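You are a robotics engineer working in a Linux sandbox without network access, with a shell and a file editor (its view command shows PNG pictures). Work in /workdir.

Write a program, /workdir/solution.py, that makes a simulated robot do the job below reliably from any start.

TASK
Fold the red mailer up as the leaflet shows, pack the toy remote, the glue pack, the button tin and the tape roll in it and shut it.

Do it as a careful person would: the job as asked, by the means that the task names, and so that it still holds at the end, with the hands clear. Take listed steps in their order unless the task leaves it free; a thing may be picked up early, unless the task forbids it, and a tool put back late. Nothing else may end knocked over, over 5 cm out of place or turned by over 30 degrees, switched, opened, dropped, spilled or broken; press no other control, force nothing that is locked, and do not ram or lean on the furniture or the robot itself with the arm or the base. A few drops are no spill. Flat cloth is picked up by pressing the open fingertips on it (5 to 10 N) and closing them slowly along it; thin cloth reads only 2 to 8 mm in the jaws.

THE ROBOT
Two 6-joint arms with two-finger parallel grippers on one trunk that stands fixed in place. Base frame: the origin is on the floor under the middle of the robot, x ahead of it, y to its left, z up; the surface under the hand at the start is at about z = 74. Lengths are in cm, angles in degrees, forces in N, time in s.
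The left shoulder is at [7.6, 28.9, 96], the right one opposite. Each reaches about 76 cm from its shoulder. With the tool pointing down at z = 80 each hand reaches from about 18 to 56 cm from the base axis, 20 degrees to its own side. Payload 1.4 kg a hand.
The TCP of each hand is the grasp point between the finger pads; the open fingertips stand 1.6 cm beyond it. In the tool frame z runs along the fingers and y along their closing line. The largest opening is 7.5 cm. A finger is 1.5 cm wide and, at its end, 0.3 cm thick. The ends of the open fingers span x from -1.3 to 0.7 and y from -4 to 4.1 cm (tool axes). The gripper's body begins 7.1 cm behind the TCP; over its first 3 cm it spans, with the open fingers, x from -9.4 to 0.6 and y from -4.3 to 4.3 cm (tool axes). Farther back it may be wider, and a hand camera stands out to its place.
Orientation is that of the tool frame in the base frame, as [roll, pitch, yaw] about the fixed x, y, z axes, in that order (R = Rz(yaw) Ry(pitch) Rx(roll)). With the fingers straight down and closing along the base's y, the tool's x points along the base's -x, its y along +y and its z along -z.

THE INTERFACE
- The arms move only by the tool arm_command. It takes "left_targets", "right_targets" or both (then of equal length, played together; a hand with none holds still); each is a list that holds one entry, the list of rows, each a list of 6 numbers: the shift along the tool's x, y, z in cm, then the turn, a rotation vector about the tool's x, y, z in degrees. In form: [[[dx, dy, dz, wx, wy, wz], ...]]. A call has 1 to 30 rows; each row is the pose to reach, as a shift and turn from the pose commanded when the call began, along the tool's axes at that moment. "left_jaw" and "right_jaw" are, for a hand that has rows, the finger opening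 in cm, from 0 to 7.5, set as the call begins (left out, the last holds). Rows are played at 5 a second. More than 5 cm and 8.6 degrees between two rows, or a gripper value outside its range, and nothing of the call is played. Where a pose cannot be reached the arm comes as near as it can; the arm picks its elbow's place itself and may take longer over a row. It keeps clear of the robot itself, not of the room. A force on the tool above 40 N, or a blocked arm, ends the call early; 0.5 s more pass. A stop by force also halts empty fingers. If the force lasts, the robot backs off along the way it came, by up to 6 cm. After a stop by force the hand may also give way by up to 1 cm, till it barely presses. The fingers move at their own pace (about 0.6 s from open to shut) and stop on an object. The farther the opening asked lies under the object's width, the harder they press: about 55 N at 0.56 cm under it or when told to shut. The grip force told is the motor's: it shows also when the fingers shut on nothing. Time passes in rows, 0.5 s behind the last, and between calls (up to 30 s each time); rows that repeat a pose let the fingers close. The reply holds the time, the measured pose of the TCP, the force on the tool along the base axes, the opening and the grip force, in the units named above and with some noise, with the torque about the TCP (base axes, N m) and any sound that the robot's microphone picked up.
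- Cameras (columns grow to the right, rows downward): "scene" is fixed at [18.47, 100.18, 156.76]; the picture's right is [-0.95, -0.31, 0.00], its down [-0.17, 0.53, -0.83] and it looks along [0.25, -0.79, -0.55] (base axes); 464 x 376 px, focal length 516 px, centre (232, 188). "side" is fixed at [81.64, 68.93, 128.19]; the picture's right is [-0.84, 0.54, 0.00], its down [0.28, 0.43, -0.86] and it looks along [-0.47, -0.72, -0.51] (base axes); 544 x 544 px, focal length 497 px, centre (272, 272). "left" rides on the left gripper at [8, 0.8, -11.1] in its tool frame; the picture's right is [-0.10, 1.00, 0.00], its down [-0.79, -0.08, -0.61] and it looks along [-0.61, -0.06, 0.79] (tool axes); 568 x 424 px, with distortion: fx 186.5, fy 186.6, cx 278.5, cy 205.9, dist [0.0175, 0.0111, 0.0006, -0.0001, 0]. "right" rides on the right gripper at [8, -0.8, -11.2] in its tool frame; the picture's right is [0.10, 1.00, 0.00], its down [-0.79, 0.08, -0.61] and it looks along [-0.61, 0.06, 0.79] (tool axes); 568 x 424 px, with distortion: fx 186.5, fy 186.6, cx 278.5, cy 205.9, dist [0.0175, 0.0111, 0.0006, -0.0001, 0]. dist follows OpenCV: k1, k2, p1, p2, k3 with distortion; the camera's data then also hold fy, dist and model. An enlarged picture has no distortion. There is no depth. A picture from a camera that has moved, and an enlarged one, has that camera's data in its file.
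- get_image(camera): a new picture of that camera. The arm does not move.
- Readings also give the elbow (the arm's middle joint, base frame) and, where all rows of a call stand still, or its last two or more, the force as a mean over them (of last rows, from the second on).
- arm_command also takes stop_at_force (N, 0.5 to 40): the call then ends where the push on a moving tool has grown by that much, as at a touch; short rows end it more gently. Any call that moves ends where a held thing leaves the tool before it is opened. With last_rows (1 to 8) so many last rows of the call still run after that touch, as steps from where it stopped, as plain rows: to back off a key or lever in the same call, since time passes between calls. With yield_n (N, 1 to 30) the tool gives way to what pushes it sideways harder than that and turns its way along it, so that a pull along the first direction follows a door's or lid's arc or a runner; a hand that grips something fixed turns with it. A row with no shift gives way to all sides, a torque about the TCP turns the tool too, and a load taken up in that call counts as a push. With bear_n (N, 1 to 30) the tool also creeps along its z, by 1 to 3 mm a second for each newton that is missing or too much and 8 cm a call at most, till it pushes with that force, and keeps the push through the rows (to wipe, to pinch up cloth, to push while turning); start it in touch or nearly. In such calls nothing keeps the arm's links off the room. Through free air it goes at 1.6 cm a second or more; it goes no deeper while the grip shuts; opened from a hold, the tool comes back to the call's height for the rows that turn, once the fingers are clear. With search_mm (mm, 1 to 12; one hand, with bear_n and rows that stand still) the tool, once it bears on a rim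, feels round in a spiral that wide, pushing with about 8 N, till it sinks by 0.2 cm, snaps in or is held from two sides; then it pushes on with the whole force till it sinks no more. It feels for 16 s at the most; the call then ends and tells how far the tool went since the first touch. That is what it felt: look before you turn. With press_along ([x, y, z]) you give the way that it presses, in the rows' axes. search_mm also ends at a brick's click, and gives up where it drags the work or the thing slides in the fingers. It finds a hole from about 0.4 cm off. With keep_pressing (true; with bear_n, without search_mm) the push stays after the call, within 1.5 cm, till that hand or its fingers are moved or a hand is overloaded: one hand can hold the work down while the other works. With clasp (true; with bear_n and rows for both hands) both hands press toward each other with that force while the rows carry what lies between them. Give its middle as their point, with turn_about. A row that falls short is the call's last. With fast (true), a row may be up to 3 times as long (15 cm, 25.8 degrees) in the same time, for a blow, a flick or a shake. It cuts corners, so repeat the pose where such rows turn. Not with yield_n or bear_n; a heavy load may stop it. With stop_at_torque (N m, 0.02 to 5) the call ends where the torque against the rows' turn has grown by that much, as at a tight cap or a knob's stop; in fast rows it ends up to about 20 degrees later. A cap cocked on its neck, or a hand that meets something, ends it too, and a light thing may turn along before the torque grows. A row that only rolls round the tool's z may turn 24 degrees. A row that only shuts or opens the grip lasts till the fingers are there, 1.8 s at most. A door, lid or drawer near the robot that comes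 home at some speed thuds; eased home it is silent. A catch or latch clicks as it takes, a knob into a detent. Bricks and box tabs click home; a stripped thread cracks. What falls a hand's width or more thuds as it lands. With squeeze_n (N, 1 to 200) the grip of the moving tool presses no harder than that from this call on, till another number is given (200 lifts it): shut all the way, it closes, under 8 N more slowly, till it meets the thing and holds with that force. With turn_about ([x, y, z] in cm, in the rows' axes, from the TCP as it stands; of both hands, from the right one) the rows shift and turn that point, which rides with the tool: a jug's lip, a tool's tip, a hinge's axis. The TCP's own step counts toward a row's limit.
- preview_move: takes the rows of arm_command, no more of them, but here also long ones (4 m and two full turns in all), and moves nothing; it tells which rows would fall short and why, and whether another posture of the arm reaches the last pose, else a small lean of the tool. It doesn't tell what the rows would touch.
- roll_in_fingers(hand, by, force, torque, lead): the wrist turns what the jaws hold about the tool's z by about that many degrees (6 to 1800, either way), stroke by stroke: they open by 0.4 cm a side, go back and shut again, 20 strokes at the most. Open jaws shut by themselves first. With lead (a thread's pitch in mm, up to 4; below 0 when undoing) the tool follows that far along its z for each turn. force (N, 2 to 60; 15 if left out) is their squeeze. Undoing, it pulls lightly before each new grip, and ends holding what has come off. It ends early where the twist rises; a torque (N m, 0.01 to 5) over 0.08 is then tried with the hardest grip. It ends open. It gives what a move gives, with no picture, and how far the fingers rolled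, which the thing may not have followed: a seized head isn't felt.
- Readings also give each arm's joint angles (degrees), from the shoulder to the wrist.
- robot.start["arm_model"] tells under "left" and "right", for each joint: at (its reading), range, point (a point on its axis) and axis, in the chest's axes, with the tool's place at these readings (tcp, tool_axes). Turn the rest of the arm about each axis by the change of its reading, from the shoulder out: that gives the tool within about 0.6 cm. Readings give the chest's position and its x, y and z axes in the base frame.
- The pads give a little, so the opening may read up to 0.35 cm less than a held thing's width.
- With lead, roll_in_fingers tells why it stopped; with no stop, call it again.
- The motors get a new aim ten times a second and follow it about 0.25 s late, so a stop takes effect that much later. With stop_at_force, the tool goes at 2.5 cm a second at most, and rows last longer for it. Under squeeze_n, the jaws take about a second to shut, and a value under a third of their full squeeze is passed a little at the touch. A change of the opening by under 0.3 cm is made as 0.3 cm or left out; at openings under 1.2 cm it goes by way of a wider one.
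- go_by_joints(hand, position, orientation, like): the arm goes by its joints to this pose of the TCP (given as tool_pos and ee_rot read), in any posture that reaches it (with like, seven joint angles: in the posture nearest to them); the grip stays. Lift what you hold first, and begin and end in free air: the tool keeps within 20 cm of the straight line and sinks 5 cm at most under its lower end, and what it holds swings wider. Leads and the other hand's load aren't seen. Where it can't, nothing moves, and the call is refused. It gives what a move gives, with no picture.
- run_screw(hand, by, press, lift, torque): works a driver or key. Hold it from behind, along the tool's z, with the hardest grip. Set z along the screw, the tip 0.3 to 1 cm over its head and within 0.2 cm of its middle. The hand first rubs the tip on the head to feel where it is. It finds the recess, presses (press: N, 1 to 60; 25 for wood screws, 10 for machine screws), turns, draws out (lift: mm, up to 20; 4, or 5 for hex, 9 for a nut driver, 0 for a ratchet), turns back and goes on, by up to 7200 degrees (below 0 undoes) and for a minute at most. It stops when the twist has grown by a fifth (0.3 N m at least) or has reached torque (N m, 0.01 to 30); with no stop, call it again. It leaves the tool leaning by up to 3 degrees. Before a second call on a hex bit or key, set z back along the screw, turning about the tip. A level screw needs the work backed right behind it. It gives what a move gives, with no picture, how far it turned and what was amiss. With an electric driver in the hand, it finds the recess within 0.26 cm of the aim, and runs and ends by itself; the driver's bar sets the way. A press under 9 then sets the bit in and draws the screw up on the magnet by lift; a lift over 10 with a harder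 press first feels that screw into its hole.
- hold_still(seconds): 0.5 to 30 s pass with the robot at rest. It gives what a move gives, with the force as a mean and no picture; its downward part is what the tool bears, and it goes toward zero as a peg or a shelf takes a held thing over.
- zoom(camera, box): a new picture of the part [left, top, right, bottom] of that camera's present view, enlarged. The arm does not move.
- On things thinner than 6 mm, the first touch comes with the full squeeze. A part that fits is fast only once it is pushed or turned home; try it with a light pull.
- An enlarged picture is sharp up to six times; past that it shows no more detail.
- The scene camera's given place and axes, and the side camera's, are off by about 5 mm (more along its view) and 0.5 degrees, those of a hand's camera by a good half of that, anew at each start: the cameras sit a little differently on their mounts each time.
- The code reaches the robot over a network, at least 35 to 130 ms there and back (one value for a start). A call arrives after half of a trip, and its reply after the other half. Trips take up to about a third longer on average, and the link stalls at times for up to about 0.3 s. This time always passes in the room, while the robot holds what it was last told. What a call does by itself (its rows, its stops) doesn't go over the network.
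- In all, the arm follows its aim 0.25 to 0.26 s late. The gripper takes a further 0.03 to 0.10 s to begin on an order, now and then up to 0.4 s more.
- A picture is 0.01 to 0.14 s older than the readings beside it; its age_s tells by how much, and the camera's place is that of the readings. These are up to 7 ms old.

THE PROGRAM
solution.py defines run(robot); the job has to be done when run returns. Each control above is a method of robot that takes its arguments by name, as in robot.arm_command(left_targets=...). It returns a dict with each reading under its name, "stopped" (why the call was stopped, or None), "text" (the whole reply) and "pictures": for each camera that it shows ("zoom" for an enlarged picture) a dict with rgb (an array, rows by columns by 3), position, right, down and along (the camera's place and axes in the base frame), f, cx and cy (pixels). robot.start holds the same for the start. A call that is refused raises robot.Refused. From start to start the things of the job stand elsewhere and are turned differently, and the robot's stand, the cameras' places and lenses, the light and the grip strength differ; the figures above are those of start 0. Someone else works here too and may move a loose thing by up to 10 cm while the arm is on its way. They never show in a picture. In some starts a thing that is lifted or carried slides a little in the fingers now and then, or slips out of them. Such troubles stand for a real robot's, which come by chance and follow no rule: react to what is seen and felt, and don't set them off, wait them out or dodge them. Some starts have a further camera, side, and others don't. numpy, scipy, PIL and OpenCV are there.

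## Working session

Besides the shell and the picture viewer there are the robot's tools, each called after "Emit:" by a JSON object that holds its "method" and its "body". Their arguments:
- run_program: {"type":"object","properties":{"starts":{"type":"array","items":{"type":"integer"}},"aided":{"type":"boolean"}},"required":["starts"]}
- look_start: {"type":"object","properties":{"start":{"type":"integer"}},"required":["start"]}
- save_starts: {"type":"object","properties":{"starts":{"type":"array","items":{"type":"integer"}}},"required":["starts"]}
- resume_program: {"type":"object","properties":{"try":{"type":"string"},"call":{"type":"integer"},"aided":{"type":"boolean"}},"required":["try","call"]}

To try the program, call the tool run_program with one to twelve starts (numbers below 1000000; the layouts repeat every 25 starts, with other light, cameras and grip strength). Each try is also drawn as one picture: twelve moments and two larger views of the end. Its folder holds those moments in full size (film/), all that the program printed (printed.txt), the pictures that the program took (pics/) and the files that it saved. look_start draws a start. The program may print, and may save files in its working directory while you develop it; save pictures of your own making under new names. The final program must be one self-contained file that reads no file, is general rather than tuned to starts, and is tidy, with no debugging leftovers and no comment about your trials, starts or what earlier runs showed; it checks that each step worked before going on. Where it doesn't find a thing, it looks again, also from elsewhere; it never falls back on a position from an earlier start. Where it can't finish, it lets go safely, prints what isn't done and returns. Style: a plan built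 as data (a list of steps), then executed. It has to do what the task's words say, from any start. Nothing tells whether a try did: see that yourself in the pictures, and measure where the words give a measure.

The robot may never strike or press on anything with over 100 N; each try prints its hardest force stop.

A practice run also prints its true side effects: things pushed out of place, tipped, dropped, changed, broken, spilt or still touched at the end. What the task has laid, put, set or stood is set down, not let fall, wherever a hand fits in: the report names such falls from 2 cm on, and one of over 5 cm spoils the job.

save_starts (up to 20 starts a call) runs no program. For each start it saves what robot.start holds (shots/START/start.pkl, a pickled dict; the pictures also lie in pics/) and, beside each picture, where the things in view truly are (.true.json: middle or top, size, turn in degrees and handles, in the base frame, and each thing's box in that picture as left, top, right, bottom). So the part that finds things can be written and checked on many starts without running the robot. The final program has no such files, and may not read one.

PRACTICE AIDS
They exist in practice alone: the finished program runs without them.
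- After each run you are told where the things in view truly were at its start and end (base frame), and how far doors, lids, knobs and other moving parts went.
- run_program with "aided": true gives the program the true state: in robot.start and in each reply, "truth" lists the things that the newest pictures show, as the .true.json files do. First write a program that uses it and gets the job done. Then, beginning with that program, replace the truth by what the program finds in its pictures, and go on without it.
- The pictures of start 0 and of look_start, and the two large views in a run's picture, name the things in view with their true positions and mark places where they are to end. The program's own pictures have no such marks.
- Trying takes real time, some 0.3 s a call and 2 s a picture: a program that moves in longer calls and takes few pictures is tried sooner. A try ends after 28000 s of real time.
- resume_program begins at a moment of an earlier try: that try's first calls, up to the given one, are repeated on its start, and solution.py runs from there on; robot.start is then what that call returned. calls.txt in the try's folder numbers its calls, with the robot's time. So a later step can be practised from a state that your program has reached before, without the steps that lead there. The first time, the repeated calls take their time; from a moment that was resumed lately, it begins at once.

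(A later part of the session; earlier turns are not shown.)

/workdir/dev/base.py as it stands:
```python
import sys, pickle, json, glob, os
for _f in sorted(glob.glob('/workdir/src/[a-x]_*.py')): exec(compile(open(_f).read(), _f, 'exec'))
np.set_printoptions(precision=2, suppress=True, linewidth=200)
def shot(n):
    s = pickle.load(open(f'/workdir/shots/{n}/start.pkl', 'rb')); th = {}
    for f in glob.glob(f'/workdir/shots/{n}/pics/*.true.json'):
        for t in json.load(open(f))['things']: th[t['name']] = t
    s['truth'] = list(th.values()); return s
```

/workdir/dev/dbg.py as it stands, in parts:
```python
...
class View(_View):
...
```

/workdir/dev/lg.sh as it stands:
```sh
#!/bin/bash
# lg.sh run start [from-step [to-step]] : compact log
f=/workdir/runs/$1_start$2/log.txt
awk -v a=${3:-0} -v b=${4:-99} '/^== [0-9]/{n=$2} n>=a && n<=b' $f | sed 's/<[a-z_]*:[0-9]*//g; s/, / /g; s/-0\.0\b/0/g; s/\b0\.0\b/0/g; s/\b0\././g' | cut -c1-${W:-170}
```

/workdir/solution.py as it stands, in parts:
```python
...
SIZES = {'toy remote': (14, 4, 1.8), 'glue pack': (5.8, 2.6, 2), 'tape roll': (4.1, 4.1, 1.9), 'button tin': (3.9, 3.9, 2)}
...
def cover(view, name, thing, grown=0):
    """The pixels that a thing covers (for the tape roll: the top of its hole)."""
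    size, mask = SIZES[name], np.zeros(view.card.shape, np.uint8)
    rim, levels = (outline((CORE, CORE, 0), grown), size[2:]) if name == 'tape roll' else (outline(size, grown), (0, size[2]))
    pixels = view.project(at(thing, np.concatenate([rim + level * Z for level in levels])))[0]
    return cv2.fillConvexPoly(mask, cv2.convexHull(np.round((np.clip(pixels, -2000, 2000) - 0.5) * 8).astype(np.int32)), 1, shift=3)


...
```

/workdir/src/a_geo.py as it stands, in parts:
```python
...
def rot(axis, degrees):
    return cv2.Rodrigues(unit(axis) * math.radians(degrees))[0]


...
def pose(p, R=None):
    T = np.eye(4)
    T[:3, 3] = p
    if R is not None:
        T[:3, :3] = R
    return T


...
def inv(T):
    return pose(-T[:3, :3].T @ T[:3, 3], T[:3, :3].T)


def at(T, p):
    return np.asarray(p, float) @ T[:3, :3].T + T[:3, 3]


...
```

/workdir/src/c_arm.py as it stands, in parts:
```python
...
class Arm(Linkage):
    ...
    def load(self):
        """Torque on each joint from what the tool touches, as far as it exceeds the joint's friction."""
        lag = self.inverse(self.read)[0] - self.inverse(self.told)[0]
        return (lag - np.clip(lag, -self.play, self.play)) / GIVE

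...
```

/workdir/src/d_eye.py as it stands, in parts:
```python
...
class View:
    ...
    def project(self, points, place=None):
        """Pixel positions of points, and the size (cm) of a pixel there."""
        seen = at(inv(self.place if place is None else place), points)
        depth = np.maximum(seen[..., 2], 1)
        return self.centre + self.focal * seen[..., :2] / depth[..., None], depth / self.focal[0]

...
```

```bash
cd /workdir; W=200 dev/lg.sh 100 4 18 21 | grep -v "^  \[.*lookouts" | cut -c1-200
```

```text
== 18 pack the toy remote call 353 t 454
  <356 locate pack:2 t=454> (41.1 .5 -87) ag .90 LT=86 LI=94 RT=86 RI=94 d(0 -.2 -0) | err tuck+5
  spot 362 <genexpr>:0 l q .80 [57.9 35.6 74.8] err [.2 .1 0] 0
  [363 pack:6]  |r e[0 .2 0] w0.00
  [365 pick_up:8] LT=86 LI=94 RT=86 RI=94 d(0 -.2 -0) |l e[.2 -.3 -.7] w7.47
  spot 366 pick_up:9 l q .86 [58.0 35.5 74.8] err [.4 0 0] 0
  [368 pick_up:12] LT=86 LI=94 RT=86 RI=94 d(0 -.2 -0) |l e[.1 0 -.1] w6.97
  [370 pick_up:13] LT=86 LI=94 RT=86 RI=94 d(0 -.2 -0) |l e[-.1 0 -.2] w6.97
  [372 pick_up:14] LT=86 LI=94 RT=86 RI=94 d(0 -.2 -0) |l e[0 .1 0] w6.97
  [374 pick_up:15] LT=86 LI=94 RT=86 RI=94 d(0 -.2 -0) |l e[0 -.2 0] w3.95
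   moved toy remote [58.5 34.3 75.7] -> [50.2 31.3 75.7] -178.0 0
  !! call 375 carry:1 stopped in row 14 (left hand): the held thing left the tool; the commanded pose is now the measured one
  [377 carry:1] LT=86 LI=94 RT=86 RI=94 d(0 -.2 -0) |l e[.1 .2 .2] w0.00
FAILED 377 Failed('the toy remote slipped out of the fingers') 
== recover call 378
  [380 let_go:8] LT=86 LI=94 RT=86 RI=94 d(0 -.2 -0) |l e[0 0 0] w0.00
  [382 let_go:9] LT=86 LI=94 RT=86 RI=94 d(0 -.2 -0) |l e[.2 .3 .2] w2.51
  [383 let_go:14]  |l e[.1 .2 .3] w2.51
  [384 let_go:8]  |r e[0 -.1 -.1] w0.00
  [385 let_go:9]  |r e[0 .2 -.1] w7.50
  [386 let_go:18]  |l e[.1 0 0] w2.51
  [387 let_go:18]  |r e[0 -.1 -.2] w7.50
  <390 locate recover:12 t=496> (41.1 .6 -87) ag .89 LT=86 LI=94 RT=86 RI=94 d(0 -.2 -0) | err tuck+4
== recovered call 390
== 18 pack the toy remote call 391 t 498
  <394 locate pack:2 t=498> (41.1 .6 -87) ag .89 LT=86 LI=94 RT=86 RI=94 d(0 -.2 -0) | err tuck+4
  spot 397 <genexpr>:0 l q .80 [49.1 32.5 74.8] err [-.4 .2 0] -0
  [398 pack:6]  |r e[0 .1 0] w0.00
  [400 pick_up:8] LT=86 LI=94 RT=86 RI=94 d(0 -.2 -0) |l e[-.2 .1 -.2] w7.50
  spot 401 pick_up:9 l q .80 [49.8 32.5 74.8] err [.2 .1 0] -0
  [403 pick_up:12] LT=86 LI=94 RT=86 RI=94 d(0 -.2 -0) |l e[0 .1 .2] w6.99
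  [405 pick_up:13] LT=86 LI=94 RT=86 RI=94 d(0 -.2 -0) |l e[.2 0 0] w6.99
  [407 pick_up:14] LT=86 LI=94 RT=86 RI=94 d(0 -.2 -0) |l e[0 0 0] w6.99
  [409 pick_up:15] LT=86 LI=94 RT=86 RI=94 d(0 -.2 -0) |l e[-.1 .3 0] w3.95
   moved toy remote [50.2 31.4 75.7] -> [34.1 25.9 79.9] 93.0 22
  [411 carry:1] LT=86 LI=94 RT=86 RI=94 d(0 -.2 -0) |l e[0 0 .1] w3.95
   moved toy remote [34.1 25.9 79.9] -> [40.4 .1 83.0] 92.0 22
  [412 carry:1]  |l e[-.1 .1 0] w3.95
  inhand 413 q .72 shift [-.3 -.1] guess err [.5 -.4 .1] -0 fit err [.5 -.1 .1] -0
   moved toy remote [40.4 .2 83.0] -> [43.4 -.1 75.9] 92.0 22
  [415 carry:1] LT=86 LI=94 RT=86 RI=94 d(0 -.2 -0) |l e[0 -.1 0] w3.95 F[.2 .8 -3.5]
  [417 put_in:31] LT=86 LI=94 RT=86 RI=94 d(0 -.2 -0) |l e[0 -.1 -.1] w4.75
  [418 put_in:32]  |l e[.4 .1 .4] w4.75
  [419 pack:9]  |l e[.1 .1 .1] w5.95
  spot 420 pack:10 l q .82 [43.8 .6 74.3] err [.4 -.3 0] 0
  [421 pack:11]  |l e[0 .1 .1] w5.95
== 19 pack the glue pack call 422 t 536
  <425 locate pack:2 t=536> (41.0 .7 -87) ag .91 LT=86 LI=94 RT=86 RI=94 d(.2 -.1 -1) | err tuck+4
  spot 428 <genexpr>:0 r q .75 [61.1 -38.1 74.8] err [1.0 0 0] 2
  [429 pack:6]  |l e[0 0 0] w0.00
  [431 pick_up:8] LT=86 LI=94 RT=86 RI=94 d(.2 -.1 -1) |r e[-.1 -.1 -.4] w7.47
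  spot 432 pick_up:9 r q .84 [60.3 -38.0 74.8] err [.2 0 0] -4
  [434 pick_up:12] LT=86 LI=94 RT=86 RI=94 d(.2 -.1 -1) |r e[-.2 0 .1] w7.47
  [436 pick_up:13] LT=86 LI=94 RT=86 RI=94 d(.2 -.1 -1) |r e[0 0 .1] w7.47
  [438 pick_up:14] LT=86 LI=94 RT=86 RI=94 d(.2 -.1 -1) |r e[0 .2 .1] w7.47
  [440 pick_up:15] LT=86 LI=94 RT=86 RI=94 d(.2 -.1 -1) |r e[0 0 0] w5.79
   moved glue pack [59.9 -39.2 75.8] -> [36.3 -26.5 79.2] 97.0 0
  [442 carry:1] LT=86 LI=94 RT=86 RI=94 d(.2 -.1 -1) |r e[-.1 0 0] w5.79
   moved glue pack [36.3 -26.5 79.2] -> [37.2 -.5 82.3] 97.0 0
  [443 carry:1]  |r e[-.1 -.1 -.1] w5.79
  inhand 444 q .96 shift [.1 .1] guess err [.1 .2 0] -4 fit err [0 .2 0] 3
   moved glue pack [37.3 -.4 82.4] -> [39.1 -.2 75.3] 97.0 0
  [446 carry:1] LT=86 LI=94 RT=86 RI=94 d(.2 -.1 -1) |r e[-.1 -.1 .1] w5.79 F[.2 .5 -2.9]
  [448 put_in:31] LT=86 LI=94 RT=86 RI=94 d(.2 -.1 -1) |r e[.2 -.2 -.4] w6.50
  [449 put_in:32]  |r e[-.1 0 -.2] w6.50
  [450 pack:9]  |r e[-.1 -.1 .1] w6.00
  spot 451 pack:10 r q .99 [38.8 .8 74.3] err [0 .3 0] 2
  [452 pack:11]  |r e[0 .1 .1] w6.00
== 20 pack the button tin call 453 t 577
  <456 locate pack:2 t=577> (41.1 .4 -87) ag .93 LT=86 LI=94 RT=86 RI=94 d(-.1 -.1 -0) | err lid-2 tuck+5
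  spot 459 <genexpr>:0 r q .76 [72.5 -38.7 74.8] err [1.3 -.1 0]
  [460 pack:6]  |l e[0 .1 .2] w0.00
  [462 pick_up:8] LT=86 LI=94 RT=86 RI=94 d(-.1 -.1 -0) |r e[-.3 .1 -.2] w7.47
  spot 463 pick_up:9 r q .90 [71.3 -38.4 74.8] err [.1 .2 0]
  [465 pick_up:12] LT=86 LI=94 RT=86 RI=94 d(-.1 -.1 -0) |r e[-.1 .1 -.2] w6.88
  [467 pick_up:13] LT=86 LI=94 RT=86 RI=94 d(-.1 -.1 -0) |r e[0 0 .1] w6.88
  [469 pick_up:14] LT=86 LI=94 RT=86 RI=94 d(-.1 -.1 -0) |r e[0 .1 .1] w6.88
  [471 pick_up:15] LT=86 LI=94 RT=86 RI=94 d(-.1 -.1 -0) |r e[0 -.1 -.4] w3.90
   moved button tin [70.9 -39.8 75.8] -> [36.5 -26.6 80.1] 93.0 22
  [473 carry:1] LT=86 LI=94 RT=86 RI=94 d(-.1 -.1 -0) |r e[-.1 -.3 -.1] w3.90
   moved button tin [36.5 -26.6 80.1] -> [38.2 -6.5 83.2] 93.0 22
  [474 carry:1]  |r e[-.1 0 -.2] w3.90
  inhand 475 q .98 shift [.1 -1.3] guess err [-.5 0 -.2] fit err [.7 0 -.6]
   moved button tin [38.2 -6.5 83.2] -> [38.8 -6.0 76.3] 93.0 23
  [477 carry:1] LT=86 LI=94 RT=86 RI=94 d(-.1 -.1 -0) |r e[0 -.1 -.4] w3.90 F[-.1 .1 -2.4]
  [479 put_in:31] LT=86 LI=94 RT=86 RI=94 d(-.2 0 -0) |r e[.1 0 -.4] w4.60
  [480 put_in:32]  |r e[.2 -.3 -.4] w4.60
  [481 pack:9]  |r e[0 -.2 -.1] w5.99
  spot 482 pack:10 r q .74 [38.4 -4.5 74.3] err [.1 .7 0]
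  [483 pack:11]  |r e[-.1 0 0] w5.99
FAILED 483 Failed('the button tin does not lie in its place') 
== recover call 484
  [485 let_go:8]  |l e[.1 0 0] w0.00
  [486 let_go:9]  |l e[0 0 0] w7.49
  [487 let_go:8]  |r e[0 0 0] w5.99
  [488 let_go:9]  |r e[0 0 0] w7.49
  [489 let_go:18]  |l e[0 .1 0] w7.49
  [490 let_go:18]  |r e[-.1 0 0] w7.49
  <493 locate recover:12 t=626> (41.1 .7 -87) ag .91 LT=86 LI=94 RT=86 RI=94 d(.1 -.1 -0) | err lid-2 tuck+5
== recovered call 493
== 20 pack the button tin call 494 t 628
  <497 locate pack:2 t=628> (41.1 .7 -87) ag .91 LT=86 LI=94 RT=86 RI=94 d(.1 -.1 -0) | err lid-2 tuck+5
  spot 500 <genexpr>:0 l q .69 [38.9 -5.1 74.3] err [.6 .1 0]
  spot 500 <genexpr>:0 r q .53 [39.5 -3.9 74.3] err [1.2 1.3 0]
== 21 pack the tape roll call 501 t 632
  <504 locate pack:2 t=632> (41.1 .6 -87) ag .75 LT=86 LI=94 RT=86 RI=94 d(0 -.1 -0) | err tuck+4
  spot 507 <genexpr>:0 l q .68 [65.9 45.9 74.8] err [.4 0 0]
  spot 510 <genexpr>:0 l q .73 [65.5 45.8 74.8] err [0 0 0]
  [511 pack:6]  |r e[-.2 0 .1] w0.00
  [513 pick_up:8] LT=86 LI=94 RT=86 RI=94 d(0 -.1 -0) |l e[.5 .1 .1] w7.45
  spot 514 pick_up:9 l q 1.00 [65.7 45.7 74.8] err [.3 -.1 0]
  [516 pick_up:12] LT=86 LI=94 RT=86 RI=94 d(0 -.1 -0) |l e[0 -.1 .1] w7.05
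  [518 pick_up:13] LT=86 LI=94 RT=86 RI=94 d(0 -.1 -0) |l e[0 .1 .2] w7.05
  [520 pick_up:14] LT=86 LI=94 RT=86 RI=94 d(0 -.1 -0) |l e[0 .1 .1] w7.05
  [522 pick_up:15] LT=86 LI=94 RT=86 RI=94 d(0 -.1 -0) |l e[.1 -.1 .2] w4.12
   moved tape roll [66.4 44.2 75.8] -> [34.7 25.3 79.7] -47.0 14
  [524 carry:1] LT=86 LI=94 RT=86 RI=94 d(0 -.1 -0) |l e[.1 -.1 -.1] w4.12
   moved tape roll [34.7 25.3 79.7] -> [37.7 5.6 83.1] -47.0 14
  [525 carry:1]  |l e[0 -.1 .1] w4.12
  inhand 526 q .63 shift [.1 -.1] guess err [-.4 0 -.1] fit err [-.3 .1 -.1]
   moved tape roll [37.7 5.6 83.1] -> [39.3 5.4 75.8] -47.0 15
  [528 carry:1] LT=86 LI=94 RT=86 RI=94 d(.1 -.1 -0) |l e[-.2 -.4 0] w4.12 F[.5 .3 -2.4]
  [530 put_in:31] LT=86 LI=94 RT=86 RI=94 d(.2 -.1 -0) |l e[-.1 -.1 0] w4.81
  [531 put_in:32]  |l e[0 -.1 .1] w4.83
  [532 pack:9]  |l e[.1 0 .2] w6.02
  spot 533 pack:10 l q .79 [38.9 6.0 74.3] err [.1 -.3 0]
  [534 pack:11]  |l e[0 .1 0] w6.02
```

```bash
cd /workdir; W=200 dev/lg.sh 100 7 20 21 | grep -v "^  \[.*lookouts" | cut -c1-200; W=160 dev/lg.sh 100 4 27 27 | sed 's/LW=[0-9]*//; s/RW=[0-9]*//' | head -30
```

```text
== 20 pack the button tin call 423 t 515
  <426 locate pack:2 t=515> (40.8 .5 -89) ag .96 RT=88 RI=91 d(-.1 0 0) | err
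  spot 429 <genexpr>:0 r q .72 [67.0 -47.8 74.8] err [.5 -.3 0]
  [430 pack:6]  |l e[0 -.1 0] w0.00
  [432 pick_up:8] RT=88 RI=91 d(-.1 0 0) |r e[.3 -.1 -.1] w7.48
  spot 433 pick_up:9 r q .91 [66.7 -47.4 74.8] err [.3 .1 0]
  [435 pick_up:12] RT=88 RI=91 d(-.1 0 0) |r e[-.1 .1 .1] w6.87
  [437 pick_up:13] RT=88 RI=91 d(-.1 0 0) |r e[0 0 0] w6.87
  [439 pick_up:14] RT=88 RI=91 d(-.1 0 0) |r e[0 .1 .1] w6.87
  [441 pick_up:15] RT=88 RI=91 d(-.1 0 0) |r e[0 -.1 -.2] w3.88
   moved button tin [67.0 -46.8 75.8] -> [35.6 -25.2 80.1] 87.0 17
  [443 carry:1] RT=88 RI=91 d(-.1 0 0) |r e[0 -.1 0] w3.88
   moved button tin [35.6 -25.2 80.2] -> [37.2 -5.1 83.2] 87.0 17
  [444 carry:1]  |r e[0 -.1 -.1] w3.88
  inhand 445 q .99 shift [.2 -.7] guess err [-.2 -.2 -.3] fit err [.4 -.1 -.5]
   moved button tin [37.2 -5.1 83.2] -> [38.0 -5.0 75.8] 87.0 17
  [447 carry:1] RT=88 RI=91 d(-.1 0 0) |r e[.5 -.5 -.4] w3.88 F[-.4 -.1 .2]
  [449 put_in:31] RT=88 RI=91 d(-.1 0 0) |r e[.4 -.4 -.4] w4.59
  [450 put_in:32]  |r e[0 -.1 0] w4.59
  [451 pack:9]  |r e[0 0 -.1] w5.98
  spot 452 pack:10 r q .81 [38.0 -4.7 74.3] err [.2 .6 0]
  [453 pack:11]  |r e[.1 .1 0] w5.98
FAILED 453 Failed('the button tin does not lie in its place') 
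== recover call 454
  [455 let_go:8]  |l e[.1 0 0] w0.00
  [456 let_go:9]  |l e[-.1 0 0] w7.48
  [457 let_go:8]  |r e[.1 0 -.1] w5.98
  [458 let_go:9]  |r e[0 0 0] w7.48
  [459 let_go:18]  |l e[-.1 -.2 0] w7.48
  [460 let_go:18]  |r e[0 .1 .1] w7.48
  <463 locate recover:12 t=562> (40.8 .7 -89) ag .94 RT=88 RI=91 d(.1 0 0) | err lid-2 tuck+3
== recovered call 463
== 20 pack the button tin call 464 t 563
  <467 locate pack:2 t=563> (40.8 .7 -89) ag .94 RT=88 RI=91 d(.1 0 -0) | err tuck+3
  spot 470 <genexpr>:0 l q .42 [39.2 -5.8 74.3] err [1.4 -.5 0]
  spot 470 <genexpr>:0 r q .52 [38.7 -4.9 74.3] err [.8 .4 0]
  spot 482 <genexpr>:0 l q .68 [38.9 -7.3 74.3] err [1.1 -1.9 0]
  spot 482 <genexpr>:0 r q .47 [39.1 -3.0 74.3] err [1.3 2.3 0]
  [483 pack:6]  |l e[.1 0 0] w0.00
FAILED 483 Failed('the button tin is out of reach') 
== recover call 484
  [485 let_go:8]  |l e[0 0 0] w0.00
  [486 let_go:9]  |l e[0 0 0] w7.51
  [487 let_go:8]  |r e[-.1 0 -.1] w0.00
  [488 let_go:9]  |r e[-.1 0 0] w7.48
  [489 let_go:18]  |l e[0 .1 -.1] w7.51
  [490 let_go:18]  |r e[0 0 0] w7.48
  <493 locate recover:12 t=585> (40.8 .6 -89) ag .94 RT=88 RI=91 d(0 0 0) | err tuck+2
== recovered call 493
== 20 pack the button tin call 494 t 587
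  <497 locate pack:2 t=587> (40.8 .6 -89) ag .94 RT=88 RI=91 d(-.1 0 0) | err
  spot 500 <genexpr>:0 l q .42 [39.0 -5.0 74.3] err [1.2 .3 0]
  spot 500 <genexpr>:0 r q .54 [38.6 -4.8 74.3] err [.8 .6 0]
  spot 512 <genexpr>:0 l q .67 [39.0 -7.5 74.3] err [1.2 -2.1 0]
  spot 512 <genexpr>:0 r q .45 [39.2 -2.4 74.3] err [1.4 3.0 0]
  spot 515 <genexpr>:0 l q .99 [37.8 -5.7 74.3] err [0 -.4 0]
  [516 pack:6]  |l e[0 -.1 0] w5.98
FAILED 516 Failed('the button tin is out of reach') 
== recover call 517
  [518 let_go:8]  |l e[0 0 0] w5.98
  [519 let_go:9]  |l e[.1 0 0] w7.48
  [520 let_go:8]  |r e[0 0 0] w0.00
  [521 let_go:9]  |r e[0 0 0] w7.51
  [522 let_go:18]  |l e[0 0 0] w7.48
  [523 let_go:18]  |r e[.1 -.1 0] w7.51
  <526 locate recover:12 t=618> (40.8 .5 -89) ag .95 RT=88 RI=91 d(-.1 0 0) | err tuck+3
== recovered call 526
== 20 pack the button tin call 527 t 619
  <530 locate pack:2 t=619> (40.8 .5 -89) ag .96 RT=88 RI=91 d(-.1 0 0) | err tuck+2
  spot 533 <genexpr>:0 r q .54 [38.9 -3.7 74.3] err [1.1 1.7 0]
  spot 545 <genexpr>:0 l q .70 [38.8 -7.4 74.3] err [1.0 -2.1 0]
  spot 545 <genexpr>:0 r q .43 [39.4 -2.2 74.3] err [1.6 3.1 0]
  [546 pack:6]  |l e[0 0 0] w0.00
FAILED 546 Failed('the button tin is out of reach') 
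  [548 let_go:8]  |l e[0 0 0] w0.00
  [549 let_go:9]  |l e[0 0 0] w7.51
  [550 let_go:8]  |r e[0 0 0] w0.00
  [551 let_go:9]  |r e[0 0 0] w7.51
  [552 let_go:18]  |l e[0 0 0] w7.51
  [553 let_go:18]  |r e[0 0 0] w7.51
== end call 553
== 27 shut the lid call 641 t 841
  [643 cage_tuck:13] lid=-7 tuck=68 LT=86 LI=94  RT=85 RI=94  d(.1 -.2 0) |r e[-.4 -.2 .4] w4.01
  [645 cage_tuck:14] lid=16 tuck=103 LT=86 LI=94  RT=85 RI=94  d(.1 -.2 0) |r e[-.2 .1 -.2] w4.01 F[1.1 .6 -2.5]
  [647 cage_tuck:16] lid=23 tuck=116 LT=86 LI=94  RT=85 RI=94  d(.1 -.2 0) |r e[-.1 -.2 -.3] w4.03 F[.2 2.6 -7.0]
  [649 cage_tuck:17] lid=23 tuck=116 LT=86 LI=94  RT=85 RI=94  d(.1 -.2 0) |r e[-.1 -.2 -.3] w4.03 F[.2 2.2 -7.0]
  [651 swing_lid:7] lid=68 tuck=116 LT=86 LI=94  RT=85 RI=94  d(.1 -.2 0) |r e[-.2 -.3 .1] w3.91 F[-.8 1.9 -5.3]
  [653 swing_lid:10] lid=80 tuck=98 LT=86 LI=94  RT=85 RI=94  d(.2 -.1 0) |r e[.1 -.2 .3] w4.43 F[.1 .3 -5.8]
  [655 shut_lid:9] lid=81 tuck=98 LT=86 LI=94  RT=85 RI=94  d(.2 0 0) |r e[-.2 0 1.1] w5.02 F[-1.2 .7 -15.8]
  [658 shut_lid:9] lid=81 tuck=97 LT=86 LI=94  RT=85 RI=94  d(.2 0 0) |r e[-.3 .1 1.2] w5.02 F[-.9 .4 -18.2]
  [661 shut_lid:9] lid=81 tuck=97 LT=86 LI=94  RT=85 RI=94  d(.1 0 0) |r e[-.2 0 1.2] w5.02 F[-.9 .2 -20.7]
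  [664 shut_lid:14] lid=81 tuck=97 LT=86 LI=94  RT=85 RI=94  d(.1 0 0) |r e[-.2 0 -.1] w5.02
  <668 tell_apart {'lid': (91 81) 'tuck': (88 97)}
  <671 locate look_at_lid:2 t=898> (42.1 .8 -85) ag .87 lid=81 tuck=97 LT=86 LI=94  RT=85 RI=94  d(0 -.1 0) | err lid+11 tuck-9
FAILED 671 Failed('the lid does not go all the way down') 
== recover call 672
  [673 let_go:8]  |l e[0 0 0] w2.96
  [674 let_go:9]  |l e[0 0 0] w7.50
  [675 let_go:8]  |r e[0 0 0] w5.02
  [676 let_go:9]  |r e[0 0 -.1] w7.50
  [677 let_go:18]  |l e[-.1 -.2 0] w7.50
  [678 let_go:18]  |r e[0 0 -.1] w7.50
  <681 tell_apart {'lid': (91 81) 'tuck': (88 97)}
  <684 locate look_at_lid:2 t=907> (42.1 .7 -84) ag .87 lid=81 tuck=97 LT=86 LI=94  RT=85 RI=94  d(-.1 -.2 0) | err lid+11 tuck-9
== recovered call 684
== 27 shut the lid call 685 t 910
  [687 shut_lid:7] lid=81 tuck=97 LT=86 LI=94  RT=85 RI=94  d(-.1 -.2 0) |r e[-.2 -.2 .1] w5.00
  [689 shut_lid:9] lid=82 tuck=96 LT=86 LI=94  RT=85 RI=94  d(-.1 -.2 0) |r e[.1 -.3 1.3] w4.98 F[-2.0 1.4 -18.2]
  [692 shut_lid:9] lid=82 tuck=96 LT=86 LI=94  RT=85 RI=94  d(-.1 -.2 0) |r e[.1 -.1 1.3] w4.98 F[-1.9 .7 -20.1]
  [695 shut_lid:9] lid=82 tuck=96 LT=86 LI=94  RT=85 RI=94  d(-.1 -.2 0) |r e[.2 -.2 1.3] w5.00 F[-1.9 .7 -20.9]
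  [698 shut_lid:14] lid=82 tuck=96 LT=86 LI=94  RT=85 RI=94  d(-.1 -.2 0) |r e[-.1 0 0] w5.00
```

```bash
cd /workdir; for s in 0 1 2 3 4 5 6 7; do ls -l --time-style=full-iso runs/100_start$s/log.txt runs/100_start$s/cal.pkl | awk '{printf "%s ", substr($7,1,8)}'; echo; done; cat > /tmp/t4.py <<'EOF'
exec(open('/workdir/dev/base.py').read())
for run in ['099_start%d' % s for s in (12,13,14,16,17,18)] + ['100_start%d' % s for s in range(8)]:
    out = []
    for step, name in ((19, 'toy remote'), (20, 'glue pack'), (21, 'button tin'), (22, 'tape roll')):
        fs = sorted(glob.glob('/workdir/runs/%s/state_%02d_*.pkl' % (run, step)))
        if not fs: continue
        d = pickle.load(open(fs[0], 'rb')); t = d['things'][name]
        u, v, z = at(inv(d['trueM']), t['centre']); s = d['packed'][name]
        D = inv(d['place']) @ d['gauge'] @ d['trueM']
        out.append('%s %5.2f %5.2f seen %5.2f %5.2f d %4.1f %4.1f' % (name.split()[0][:4], u, v, s[0,3]-u, s[1,3]-v, D[0,3], D[1,3]))
    print(run[:3], run[9:].ljust(2), ' | '.join(out))
EOF
python3 /tmp/t4.py; grep -h inhand runs/099_start*/log.txt runs/100_start*/log.txt | cut -c1-120 | awk 'NR%4==3 || 1' | head -70; ls runs/100_start4 | grep -E "^[gh]4[6-9]"; cat dev/t10.py | head -30
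```

```text
06:49:45 07:12:24 
06:49:46 07:13:48 
06:49:33 07:10:59 
06:49:44 07:12:54 
06:49:34 07:15:43 
06:49:36 07:12:49 
06:49:36 07:12:53 
06:49:45 07:05:12 
099 12 toy -0.22  2.21 seen  0.15  0.34 d -0.2 -0.1 | glue  0.23 -2.01 seen -0.27  0.08 d -0.1  0.0 | butt  6.51 -2.73 seen -1.11  0.18 d -0.5 -0.1 | tape -5.98 -2.29 seen  0.10  0.20 d -0.3  0.0
099 13 toy -0.18  2.21 seen  0.18  0.19 d -0.1 -0.2 | glue  0.01 -1.70 seen -0.31  0.03 d  0.1 -0.1 | butt  6.31 -1.83 seen -0.84  0.26 d -0.1 -0.2 | tape -5.92 -2.19 seen  0.08  0.08 d -0.2 -0.1
099 14 toy -0.20  2.40 seen  0.12  0.30 d -0.1 -0.1 | glue -0.20 -2.40 seen -0.12 -0.00 d  0.1  0.0 | butt  6.10 -1.90 seen -0.63  0.33 d -0.2 -0.0 | tape -6.20 -2.20 seen  0.14 -0.02 d -0.1 -0.0
099 16 toy -0.06  2.30 seen  0.13  0.32 d -0.2 -0.1 | glue  0.16 -2.40 seen -0.35  0.01 d  0.0 -0.0 | butt  6.26 -2.41 seen -0.86  0.23 d -0.2 -0.0 | tape -6.04 -1.99 seen  0.11 -0.03 d -0.1 -0.0
099 17 toy -0.42  2.32 seen  0.12  0.24 d -0.1 -0.3 | glue  0.33 -1.91 seen -0.17 -0.08 d  0.1 -0.2 | butt  6.63 -2.03 seen -0.71  0.08 d -0.1 -0.3 | tape -6.18 -2.19 seen  0.12 -0.10 d -0.1 -0.3
099 18 toy -1.38  2.15 seen  0.33  0.17 d  0.0 -0.1 | glue -0.02 -2.30 seen -0.07 -0.18 d  0.2 -0.1 | butt  6.18 -2.09 seen -0.63  0.14 d  0.1 -0.1 | tape -6.33 -2.12 seen  0.28  0.04 d  0.0 -0.1
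100 0  toy -0.16  2.20 seen  0.31  0.35 d -0.2 -0.2 | glue  0.16 -2.30 seen -0.33 -0.10 d -0.1 -0.2 | butt  5.86 -2.20 seen -0.86  0.10 d -0.3 -0.1 | tape -5.74 -2.10 seen  0.11 -0.02 d -0.2 -0.1
100 1  toy -0.44  2.58 seen  0.44  0.27 d  0.1 -0.1 | glue  0.23 -2.49 seen -0.23 -0.01 d  0.2 -0.0 | butt  6.13 -2.28 seen -0.68  0.33 d -0.1 -0.0 | tape -6.39 -2.24 seen  0.44 -0.05 d  0.1 -0.0
100 2  toy -0.12  2.41 seen  0.12  0.22 d -0.1 -0.1 | glue  0.03 -2.00 seen -0.11 -0.05 d  0.1 -0.1 | butt  5.93 -2.11 seen -0.78  0.16 d -0.1 -0.1 | tape -5.87 -1.80 seen  0.21 -0.11 d -0.0 -0.1
100 3  toy -0.68  2.28 seen  0.30  0.12 d -0.1 -0.1 | glue  0.36 -1.69 seen -0.18 -0.05 d  0.1 -0.1 | butt  6.28 -2.18 seen -0.75  0.23 d -0.2 -0.1 | tape -5.92 -2.31 seen  0.19  0.09 d -0.1 -0.1
100 4  toy -0.22  2.41 seen  0.37  0.22 d  0.0 -0.2 | glue -0.08 -2.20 seen -0.15 -0.05 d  0.2 -0.1 | butt  5.70 -3.00 seen -0.01  0.45 d  0.1 -0.1 | tape -5.97 -1.89 seen  0.55 -0.04 d  0.2 -0.1
100 5  toy -0.82  2.23 seen  0.22  0.02 d -0.1 -0.1 | glue -0.17 -1.90 seen -0.16 -0.01 d  0.1 -0.1 | butt  5.96 -2.20 seen -0.89  0.10 d -0.2 -0.1 | tape -6.18 -2.19 seen  0.34 -0.05 d  0.1 -0.1
100 6  toy -0.04  2.20 seen  0.04  0.35 d  0.1 -0.1 | glue  0.30 -2.30 seen -0.23 -0.43 d  0.1 -0.4 | butt  6.10 -2.50 seen -0.80  0.25 d -0.1 -0.0 | tape -5.90 -2.00 seen  0.16 -0.03 d  0.1 -0.0
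100 7  toy -0.92  2.43 seen  0.09  0.12 d -0.1 -0.1 | glue  0.02 -2.40 seen -0.19  0.08 d  0.1 -0.0
  inhand 397 q 0.71 shift [0.0, -0.2] guess err [0.7, -0.3, 0.0] 0 fit err [0.6, -0.3, -0.0] 0
  inhand 428 q 0.98 shift [-0.1, 0.2] guess err [0.2, 0.1, 0.1] -0 fit err [-0.0, 0.0, 0.1] 2
  inhand 459 q 1.00 shift [-0.1, -0.9] guess err [-0.2, -0.1, -0.5] fit err [0.7, -0.2, -0.5]
  inhand 490 q 0.65 shift [0.0, -0.2] guess err [-0.0, -0.1, -0.1] fit err [0.2, -0.1, -0.1]
  inhand 398 q 0.69 shift [0.2, -0.1] guess err [0.6, -0.1, -0.0] 1 fit err [0.5, -0.3, -0.1] 1
  inhand 432 q 0.99 shift [-0.1, 0.1] guess err [-0.1, 0.3, 0.3] -1 fit err [-0.3, 0.2, 0.3] 4
  inhand 463 q 1.00 shift [0.0, 0.4] guess err [0.4, 0.2, 0.2] fit err [0.0, 0.2, 0.2]
  inhand 494 q 0.77 shift [0.0, 0.1] guess err [-0.1, -0.0, 0.1] fit err [-0.2, -0.0, 0.1]
  inhand 398 q 0.71 shift [0.1, -0.0] guess err [0.4, -0.2, 0.1] -0 fit err [0.4, -0.3, 0.1] -0
  inhand 432 q 0.96 shift [0.0, 0.1] guess err [0.2, -0.1, -0.0] 0 fit err [0.1, -0.1, -0.0] 2
  inhand 463 q 1.00 shift [0.1, 0.3] guess err [0.0, -0.2, 0.1] fit err [-0.2, -0.1, 0.1]
  inhand 494 q 0.81 shift [0.1, 0.2] guess err [0.1, -0.2, 0.1] fit err [-0.1, -0.1, 0.1]
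  inhand 410 q 0.70 shift [0.3, -0.1] guess err [0.5, 0.1, -0.0] 0 fit err [0.4, -0.2, -0.0] 0
  inhand 444 q 0.97 shift [0.1, 0.1] guess err [0.4, 0.1, -0.2] 1 fit err [0.2, 0.2, -0.2] 0
  inhand 475 q 1.00 shift [0.1, 0.2] guess err [0.4, -0.1, -0.3] fit err [0.2, -0.0, -0.3]
  inhand 506 q 0.88 shift [-0.2, -0.9] guess err [-0.3, 0.1, -0.4] fit err [0.6, -0.0, -0.4]
  inhand 402 q 0.67 shift [0.5, 0.0] guess err [0.7, 0.1, -0.1] 0 fit err [0.7, -0.4, -0.1] -1
  inhand 445 q 0.99 shift [-0.2, -0.3] guess err [-0.1, 0.2, 0.0] -3 fit err [0.2, 0.1, 0.0] -0
  inhand 476 q 1.00 shift [-0.1, 0.5] guess err [0.4, 0.2, 0.1] fit err [-0.2, 0.0, 0.1]
  inhand 510 q 0.66 shift [0.5, 0.5] guess err [0.1, -0.2, 0.1] fit err [-0.4, 0.3, 0.2]
  inhand 402 q 0.77 shift [1.3, -0.1] guess err [0.6, 0.2, -0.4] 1 fit err [0.5, -1.2, -0.4] 1
  inhand 433 q 0.95 shift [0.0, -0.5] guess err [-0.1, 0.2, -0.0] 2 fit err [0.4, 0.2, -0.0] -2
  inhand 464 q 0.99 shift [0.1, 0.1] guess err [0.3, 0.1, -0.1] fit err [0.1, 0.1, -0.1]
  inhand 495 q 0.76 shift [-0.1, 0.1] guess err [0.1, 0.0, 0.0] fit err [0.0, -0.1, 0.0]
  inhand 417 q 0.66 shift [-0.0, -0.1] guess err [0.7, -0.4, 0.2] 0 fit err [0.6, -0.4, 0.1] 0
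  inhand 451 q 0.95 shift [-0.1, -0.4] guess err [0.0, 0.2, -0.3] 1 fit err [0.4, 0.1, -0.3] 2
  inhand 482 q 0.85 shift [0.0, 0.1] guess err [0.3, -0.1, -0.1] fit err [0.2, -0.1, -0.1]
  inhand 513 q 0.66 shift [-0.1, -0.1] guess err [-0.1, -0.2, 0.1] fit err [-0.0, -0.2, 0.1]
  inhand 444 q 0.70 shift [-0.2, 0.0] guess err [0.1, -0.5, 0.4] 0 fit err [0.2, -0.4, 0.4] 0
  inhand 478 q 0.99 shift [-0.0, -0.3] guess err [0.2, 0.1, -0.3] -0 fit err [0.5, 0.1, -0.3] -0
  inhand 509 q 1.00 shift [0.1, 0.3] guess err [0.3, -0.1, 0.0] fit err [0.0, 0.0, 0.0]
  inhand 543 q 0.87 shift [0.1, 1.2] guess err [0.2, -0.2, 0.8] fit err [-1.0, -0.1, 0.8]
  inhand 401 q 0.76 shift [-0.4, -0.1] guess err [0.5, -0.5, 0.0] -1 fit err [0.5, -0.1, 0.0] -1
  inhand 435 q 0.99 shift [-0.1, 0.4] guess err [0.4, 0.2, 0.1] -3 fit err [-0.0, 0.2, 0.1] 1
  inhand 466 q 0.99 shift [0.0, 0.4] guess err [0.2, 0.0, 0.1] fit err [-0.2, 0.0, 0.1]
  inhand 497 q 0.78 shift [-0.1, -0.4] guess err [-0.2, -0.1, -0.2] fit err [0.2, -0.1, -0.2]
  inhand 425 q 0.83 shift [0.3, 0.0] guess err [0.5, -0.3, -0.3] 0 fit err [0.5, -0.6, -0.3] 0
  inhand 456 q 0.96 shift [-0.1, 0.6] guess err [0.3, 0.2, 0.1] -0 fit err [-0.3, 0.1, 0.1] -1
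  inhand 487 q 1.00 shift [-0.1, 0.2] guess err [0.2, 0.1, -0.0] fit err [-0.0, 0.0, -0.0]
  inhand 521 q 0.77 shift [-0.0, 0.4] guess err [0.2, -0.1, 0.1] fit err [-0.2, -0.1, 0.1]
  inhand 413 q 0.72 shift [-0.3, -0.1] guess err [0.5, -0.4, 0.1] -0 fit err [0.5, -0.1, 0.1] -0
  inhand 444 q 0.96 shift [0.1, 0.1] guess err [0.1, 0.2, -0.0] -4 fit err [0.0, 0.2, -0.0] 3
  inhand 475 q 0.98 shift [0.1, -1.3] guess err [-0.5, -0.0, -0.2] fit err [0.7, 0.0, -0.6]
  inhand 526 q 0.63 shift [0.1, -0.1] guess err [-0.4, -0.0, -0.1] fit err [-0.3, 0.1, -0.1]
  inhand 410 q 0.75 shift [0.5, 0.0] guess err [0.2, -0.4, 0.2] -1 fit err [0.2, -0.9, 0.2] -1
  inhand 444 q 0.95 shift [0.1, 0.4] guess err [0.3, 0.2, -0.0] -2 fit err [-0.1, 0.2, -0.0] 2
  inhand 475 q 1.00 shift [0.2, 0.0] guess err [0.2, 0.0, -0.2] fit err [0.2, 0.2, -0.2]
  inhand 506 q 0.69 shift [0.0, 0.0] guess err [-0.1, -0.1, 0.0] fit err [-0.1, -0.1, 0.0]
  inhand 402 q 0.69 shift [0.4, 0.0] guess err [0.3, 0.2, -0.2] -0 fit err [0.3, -0.2, -0.2] -0
  inhand 436 q 0.99 shift [0.1, -0.9] guess err [-0.3, 0.1, -0.5] -2 fit err [0.6, 0.3, -0.5] 2
  inhand 467 q 1.00 shift [0.1, -0.1] guess err [0.1, 0.0, -0.2] fit err [0.2, 0.1, -0.2]
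  inhand 498 q 0.81 shift [0.1, 0.2] guess err [-0.2, 0.1, 0.1] fit err [-0.3, 0.3, 0.1]
  inhand 383 q 0.68 shift [1.0, 0.0] guess err [0.2, -0.1, 0.1] -0 fit err [0.3, -1.1, 0.1] -0
  inhand 414 q 0.98 shift [0.2, 0.0] guess err [0.1, 0.0, -0.1] -5 fit err [0.1, 0.2, -0.1] 3
  inhand 445 q 0.99 shift [0.2, -0.7] guess err [-0.2, -0.2, -0.3] fit err [0.4, -0.1, -0.5]
g463r.pkl
g482r.pkl
h475r.pkl
"""t10.py run...: refits the kept pictures of goods; prints the bad ones and statistics"""
exec(open('/workdir/dev/base.py').read())
class J: pass
Q = {}
for run in sys.argv[1:]:
    for folder in sorted(glob.glob('/workdir/runs/%s_start*' % run)):
        st = sorted(glob.glob(folder + '/state_*.pkl'))
        if not st: continue
        job = J(); job.room = pickle.load(open(st[-1], 'rb'))['room']
        if job.room is None: continue
        for f in sorted(glob.glob(folder + '/g*.pkl')):
            d = pickle.load(open(f, 'rb')); job.place = d['place']; name = d['name']
            if not d['views'] or name not in d['things']: continue
            q, T = spot(job, View(*d['views'][0]), name, d['guesses']); t = d['things'][name]
            true = d['gauge'] @ pose(np.array(t['centre']) - Z * SIZES[name][2] / 2, rot(Z, t['yaw']))
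            e = np.linalg.norm((T - true)[:2, 3]) if T is not None else 99
            if len(d['guesses']): Q.setdefault((name, bool(in_tray(job, true))), []).append(q)
            if len(d['guesses']) and (q < .6 or e > 1) or q > .35 and e > 2: print(f.split('runs/')[1], name, len(d['guesses']), 'q %.2f e %.1f' % (q, e))
for k, v in Q.items(): print(k, len(v), np.percentile(v, [0, 10, 50]).round(2))
```

```bash
cd /workdir; cat > /tmp/t5.py <<'EOF'
exec(open('/workdir/dev/base.py').read())
import ast
for run in ['099_start%d' % s for s in (12,13,14,16,17,18)] + ['100_start%d' % s for s in range(7)]:
    out = []; L = open('/workdir/runs/%s/log.txt' % run).read().split('\n')
    for step, name in ((21, 'button tin'), (22, 'tape roll')):
        fs = sorted(glob.glob('/workdir/runs/%s/state_%02d_*.pkl' % (run, step)))
        d = pickle.load(open(fs[0], 'rb')); t = d['things'][name]
        u, v, z = at(inv(d['trueM']), t['centre'])
        i = [k for k, l in enumerate(L) if 'moved ' + name in l][-1]
        p = ast.literal_eval(re.search(r'-> (\[.*\])', L[i])[1]); a = at(inv(d['trueM']), p)
        es = [re.search(r'e(\[.*?\])', L[i + k])[1].replace(', ', ' ') for k in (1, 2)]
        out.append('%s held %5.2f %5.2f %4.2f tilt %2s e%s end %5.2f %5.2f' % (name[:3], *a, L[i].split()[-1], es[0].ljust(16), u, v))
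    print(run[:3], run[9:].ljust(2), ' | '.join(out))
EOF
python3 /tmp/t5.py; cat > /tmp/t6.py <<'EOF'
exec(open('/workdir/dev/base.py').read())
from PIL import Image
ims = []
for f in sys.argv[1:]:
    d = pickle.load(open('/workdir/runs/' + f, 'rb')); v = View(*d['views'][0]); name = d['name']; t = d['things'][name]
    true = d['gauge'] @ pose(np.array(t['centre']) - Z * SIZES[name][2] / 2, rot(Z, t['yaw']))
    c = v.project(true[:3, 3])[0].astype(int); im = v.colour.clip(0, 255).astype(np.uint8); m = cover(v, name, true)
    x0, y0 = max(0, c[0] - 60), max(0, c[1] - 60); im = cv2.resize(im[y0:y0 + 120, x0:x0 + 120], (480, 480), interpolation=cv2.INTER_CUBIC); m = cv2.resize(m[y0:y0 + 120, x0:x0 + 120], (480, 480), interpolation=cv2.INTER_NEAREST)
    cv2.drawContours(im, cv2.findContours(m, cv2.RETR_LIST, cv2.CHAIN_APPROX_NONE)[0], -1, (0, 255, 255), 1); ims.append(im)
Image.fromarray(np.hstack(ims)).save('/tmp/o.png')
EOF
python3 /tmp/t6.py 100_start4/g463r.pkl 100_start4/g482r.pkl $(cd runs; ls 100_start5/g4[89]*r.pkl | tail -1)
```

```text
Traceback (most recent call last):
  File "/tmp/t5.py", line 11, in <module>
    es = [re.search(r'e(\[.*?\])', L[i + k])[1].replace(', ', ' ') for k in (1, 2)]
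          ~~~~~~~~~~~~~~~~~~~~~~~~~~~~~~~~~~^^^
TypeError: 'NoneType' object is not subscriptable
Traceback (most recent call last):
  File "/tmp/t6.py", line 8, in <module>
    x0, y0 = max(0, c[0] - 60), max(0, c[1] - 60); im = cv2.resize(im[y0:y0 + 120, x0:x0 + 120], (480, 480), interpolation=cv2.INTER_CUBIC); m = cv2.resize(m[y0:y0 + 120, x0:x0 + 120], (480, 480), interpolation=cv2.INTER_NEAREST)
                                                        ~~~~~~~~~~^^^^^^^^^^^^^^^^^^^^^^^^^^^^^^^^^^^^^^^^^^^^^^^^^^^^^^^^^^^^^^^^^^^^^^^^^
cv2.error: OpenCV(4.12.0) /io/opencv/modules/imgproc/src/resize.cpp:4208: error: (-215:Assertion failed) !ssize.empty() in function 'resize'
```

View /tmp/o.png

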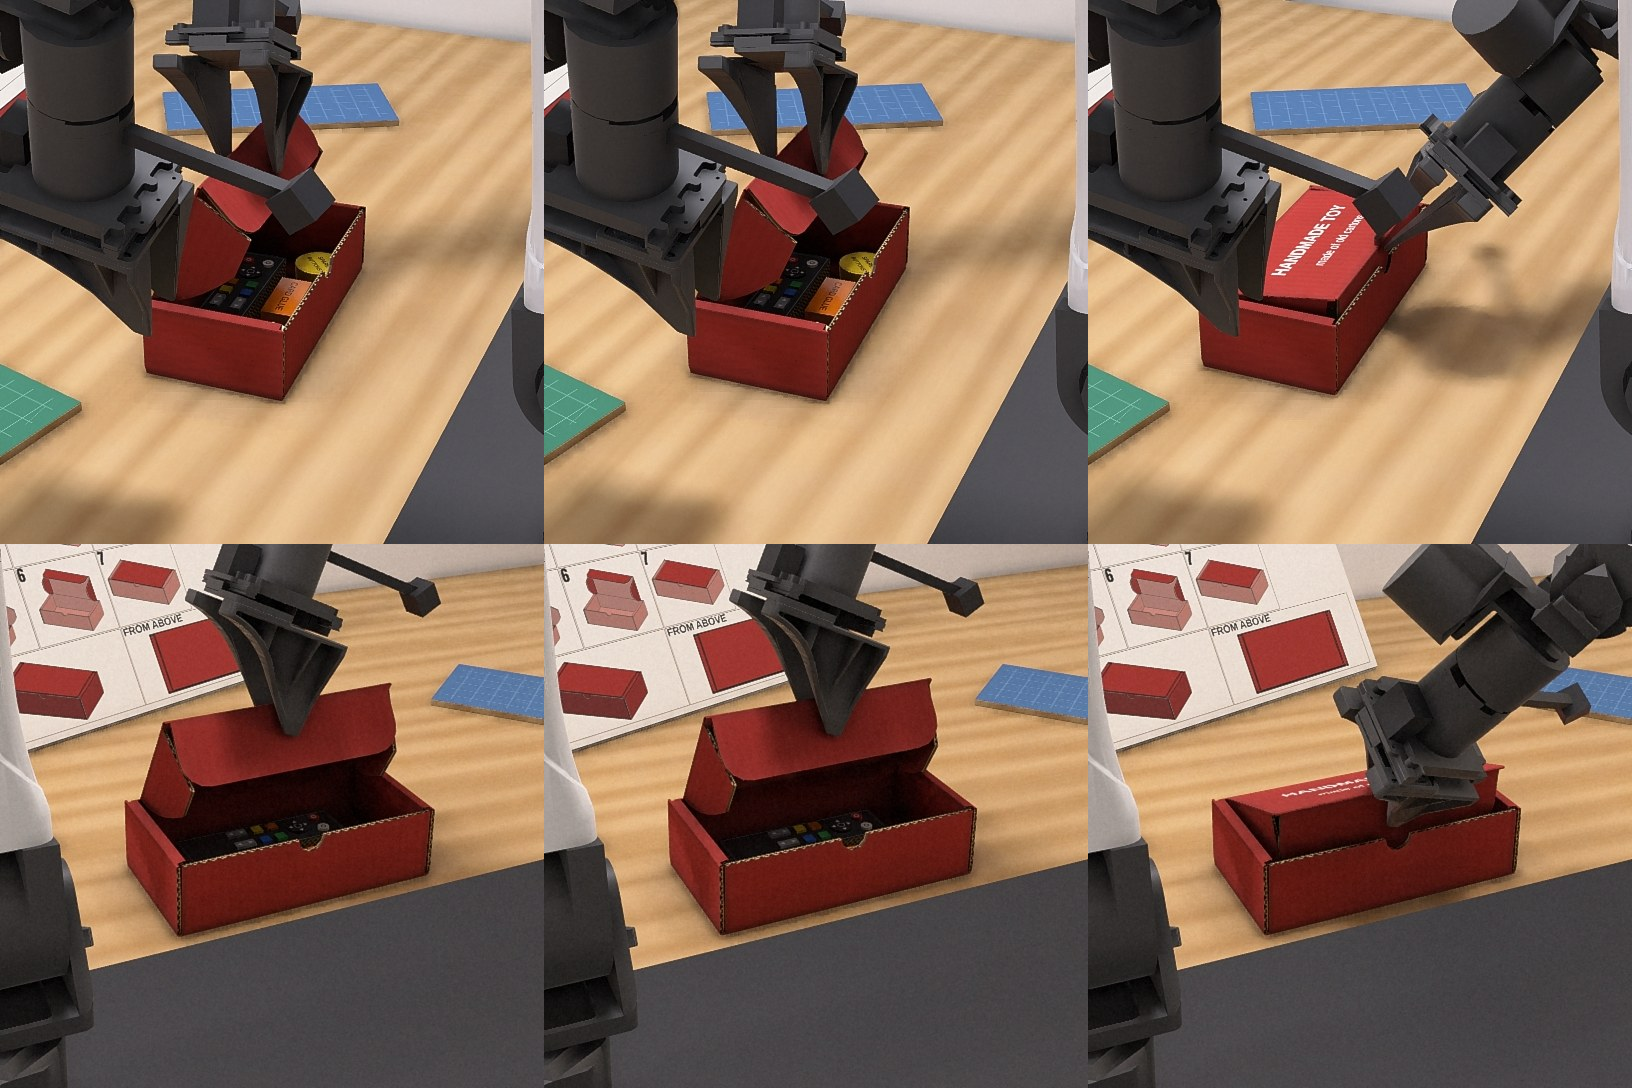

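```bash
cd /workdir; sed -i "s/es = \[re.search.*/es = [re.search(r'e(\\\\[.*?\\\\])', l)[1].replace(', ', ' ') for l in L[i + 1:i + 5] if '|' in l]/" /tmp/t5.py; python3 /tmp/t5.py; grep -h "pack:10" runs/100_start5/log.txt; python3 /tmp/t6.py 100_start4/g463r.pkl 100_start4/g482r.pkl 100_start5/g$(grep "pack:10" runs/100_start5/log.txt | sed -n 3p | awk '{print $2}')r.pkl
```

```text
099 12 but held  6.39 -0.32 1.30 tilt  0 e[-0.4 -0.0 0.1]  end  6.51 -2.73 | tap held -6.09  0.31 1.20 tilt  0 e[-0.4 -0.0 0.1]  end -5.98 -2.29
099 13 but held  6.21 -1.83 1.50 tilt  7 e[-0.0 0.0 0.1]   end  6.31 -1.83 | tap held -5.82 -2.20 1.50 tilt  7 e[-0.2 -0.3 0.1]  end -5.92 -2.19
099 14 but held  5.90 -1.80 1.50 tilt  7 e[-0.0 -0.0 0.2]  end  6.10 -1.90 | tap held -6.10 -2.20 1.50 tilt  7 e[-0.2 -0.1 0.0]  end -6.20 -2.20
099 16 but held  6.16 -2.41 1.60 tilt  8 e[0.2 -0.3 -0.2]  end  6.26 -2.41 | tap held -5.94 -2.00 1.50 tilt  8 e[-0.2 -0.2 -0.4] end -6.04 -1.99
099 17 but held  6.63 -2.03 1.50 tilt  8 e[0.4 -0.3 0.1]   end  6.63 -2.03 | tap held -6.18 -2.09 1.60 tilt 10 e[-0.2 -0.2 0.0]  end -6.18 -2.19
099 18 but held  5.97 -1.99 1.60 tilt  8 e[0.1 -0.0 -0.0]  end  6.18 -2.09 | tap held -6.23 -2.12 1.50 tilt  8 e[-0.3 -0.1 0.0]  end -6.33 -2.12
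100 0  but held  5.76 -2.20 1.50 tilt  7 e[0.1 -0.2 -0.1]  end  5.86 -2.20 | tap held -5.74 -2.10 1.50 tilt  8 e[-0.3 -0.4 0.1]  end -5.74 -2.10
100 1  but held  6.12 -2.18 1.60 tilt  8 e[0.5 -0.3 0.1]   end  6.13 -2.28 | tap held -6.39 -2.24 1.30 tilt  3 e[-0.6 -0.2 0.4]  end -6.39 -2.24
100 2  but held  5.93 -2.11 1.50 tilt  8 e[0.2 -0.4 0.2]   end  5.93 -2.11 | tap held -5.77 -1.80 1.50 tilt  8 e[-0.2 -0.3 -0.1] end -5.87 -1.80
100 3  but held  6.28 -2.08 1.60 tilt  8 e[0.5 -0.4 -0.0]  end  6.28 -2.18 | tap held -5.92 -2.31 1.50 tilt  8 e[-0.4 -0.2 0.1]  end -5.92 -2.31
100 4  but held  5.61 -2.70 2.30 tilt 23 e[0.0 -0.1 -0.4]  end  5.70 -3.00 | tap held -5.97 -1.79 1.80 tilt 15 e[-0.2 -0.4 -0.0] end -5.97 -1.89
100 5  but held  5.86 -2.20 1.50 tilt  8 e[0.3 -0.3 -0.2]  end  5.96 -2.20 | tap held -6.08 -2.19 1.50 tilt  8 e[-0.4 -0.4 0.1]  end -6.18 -2.19
100 6  but held  6.00 -2.50 1.60 tilt  8 e[0.4 -0.4 -0.2]  end  6.10 -2.50 | tap held -5.80 -2.00 1.50 tilt  8 e[-0.3 -0.3 0.1]  end -5.90 -2.00
  spot 417 pack:10 l q 0.86 [41.8, 5.2, 74.3] err [0.2, -0.3, 0.0] -1
  spot 451 pack:10 r q 0.98 [37.6, 5.0, 74.3] err [0.1, 0.3, 0.0] 2
  spot 482 pack:10 r q 0.78 [37.5, -0.6, 74.3] err [0.3, 0.7, 0.0]
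  spot 513 pack:10 l q 0.84 [37.2, 10.4, 74.3] err [0.1, -0.2, 0.0]
```

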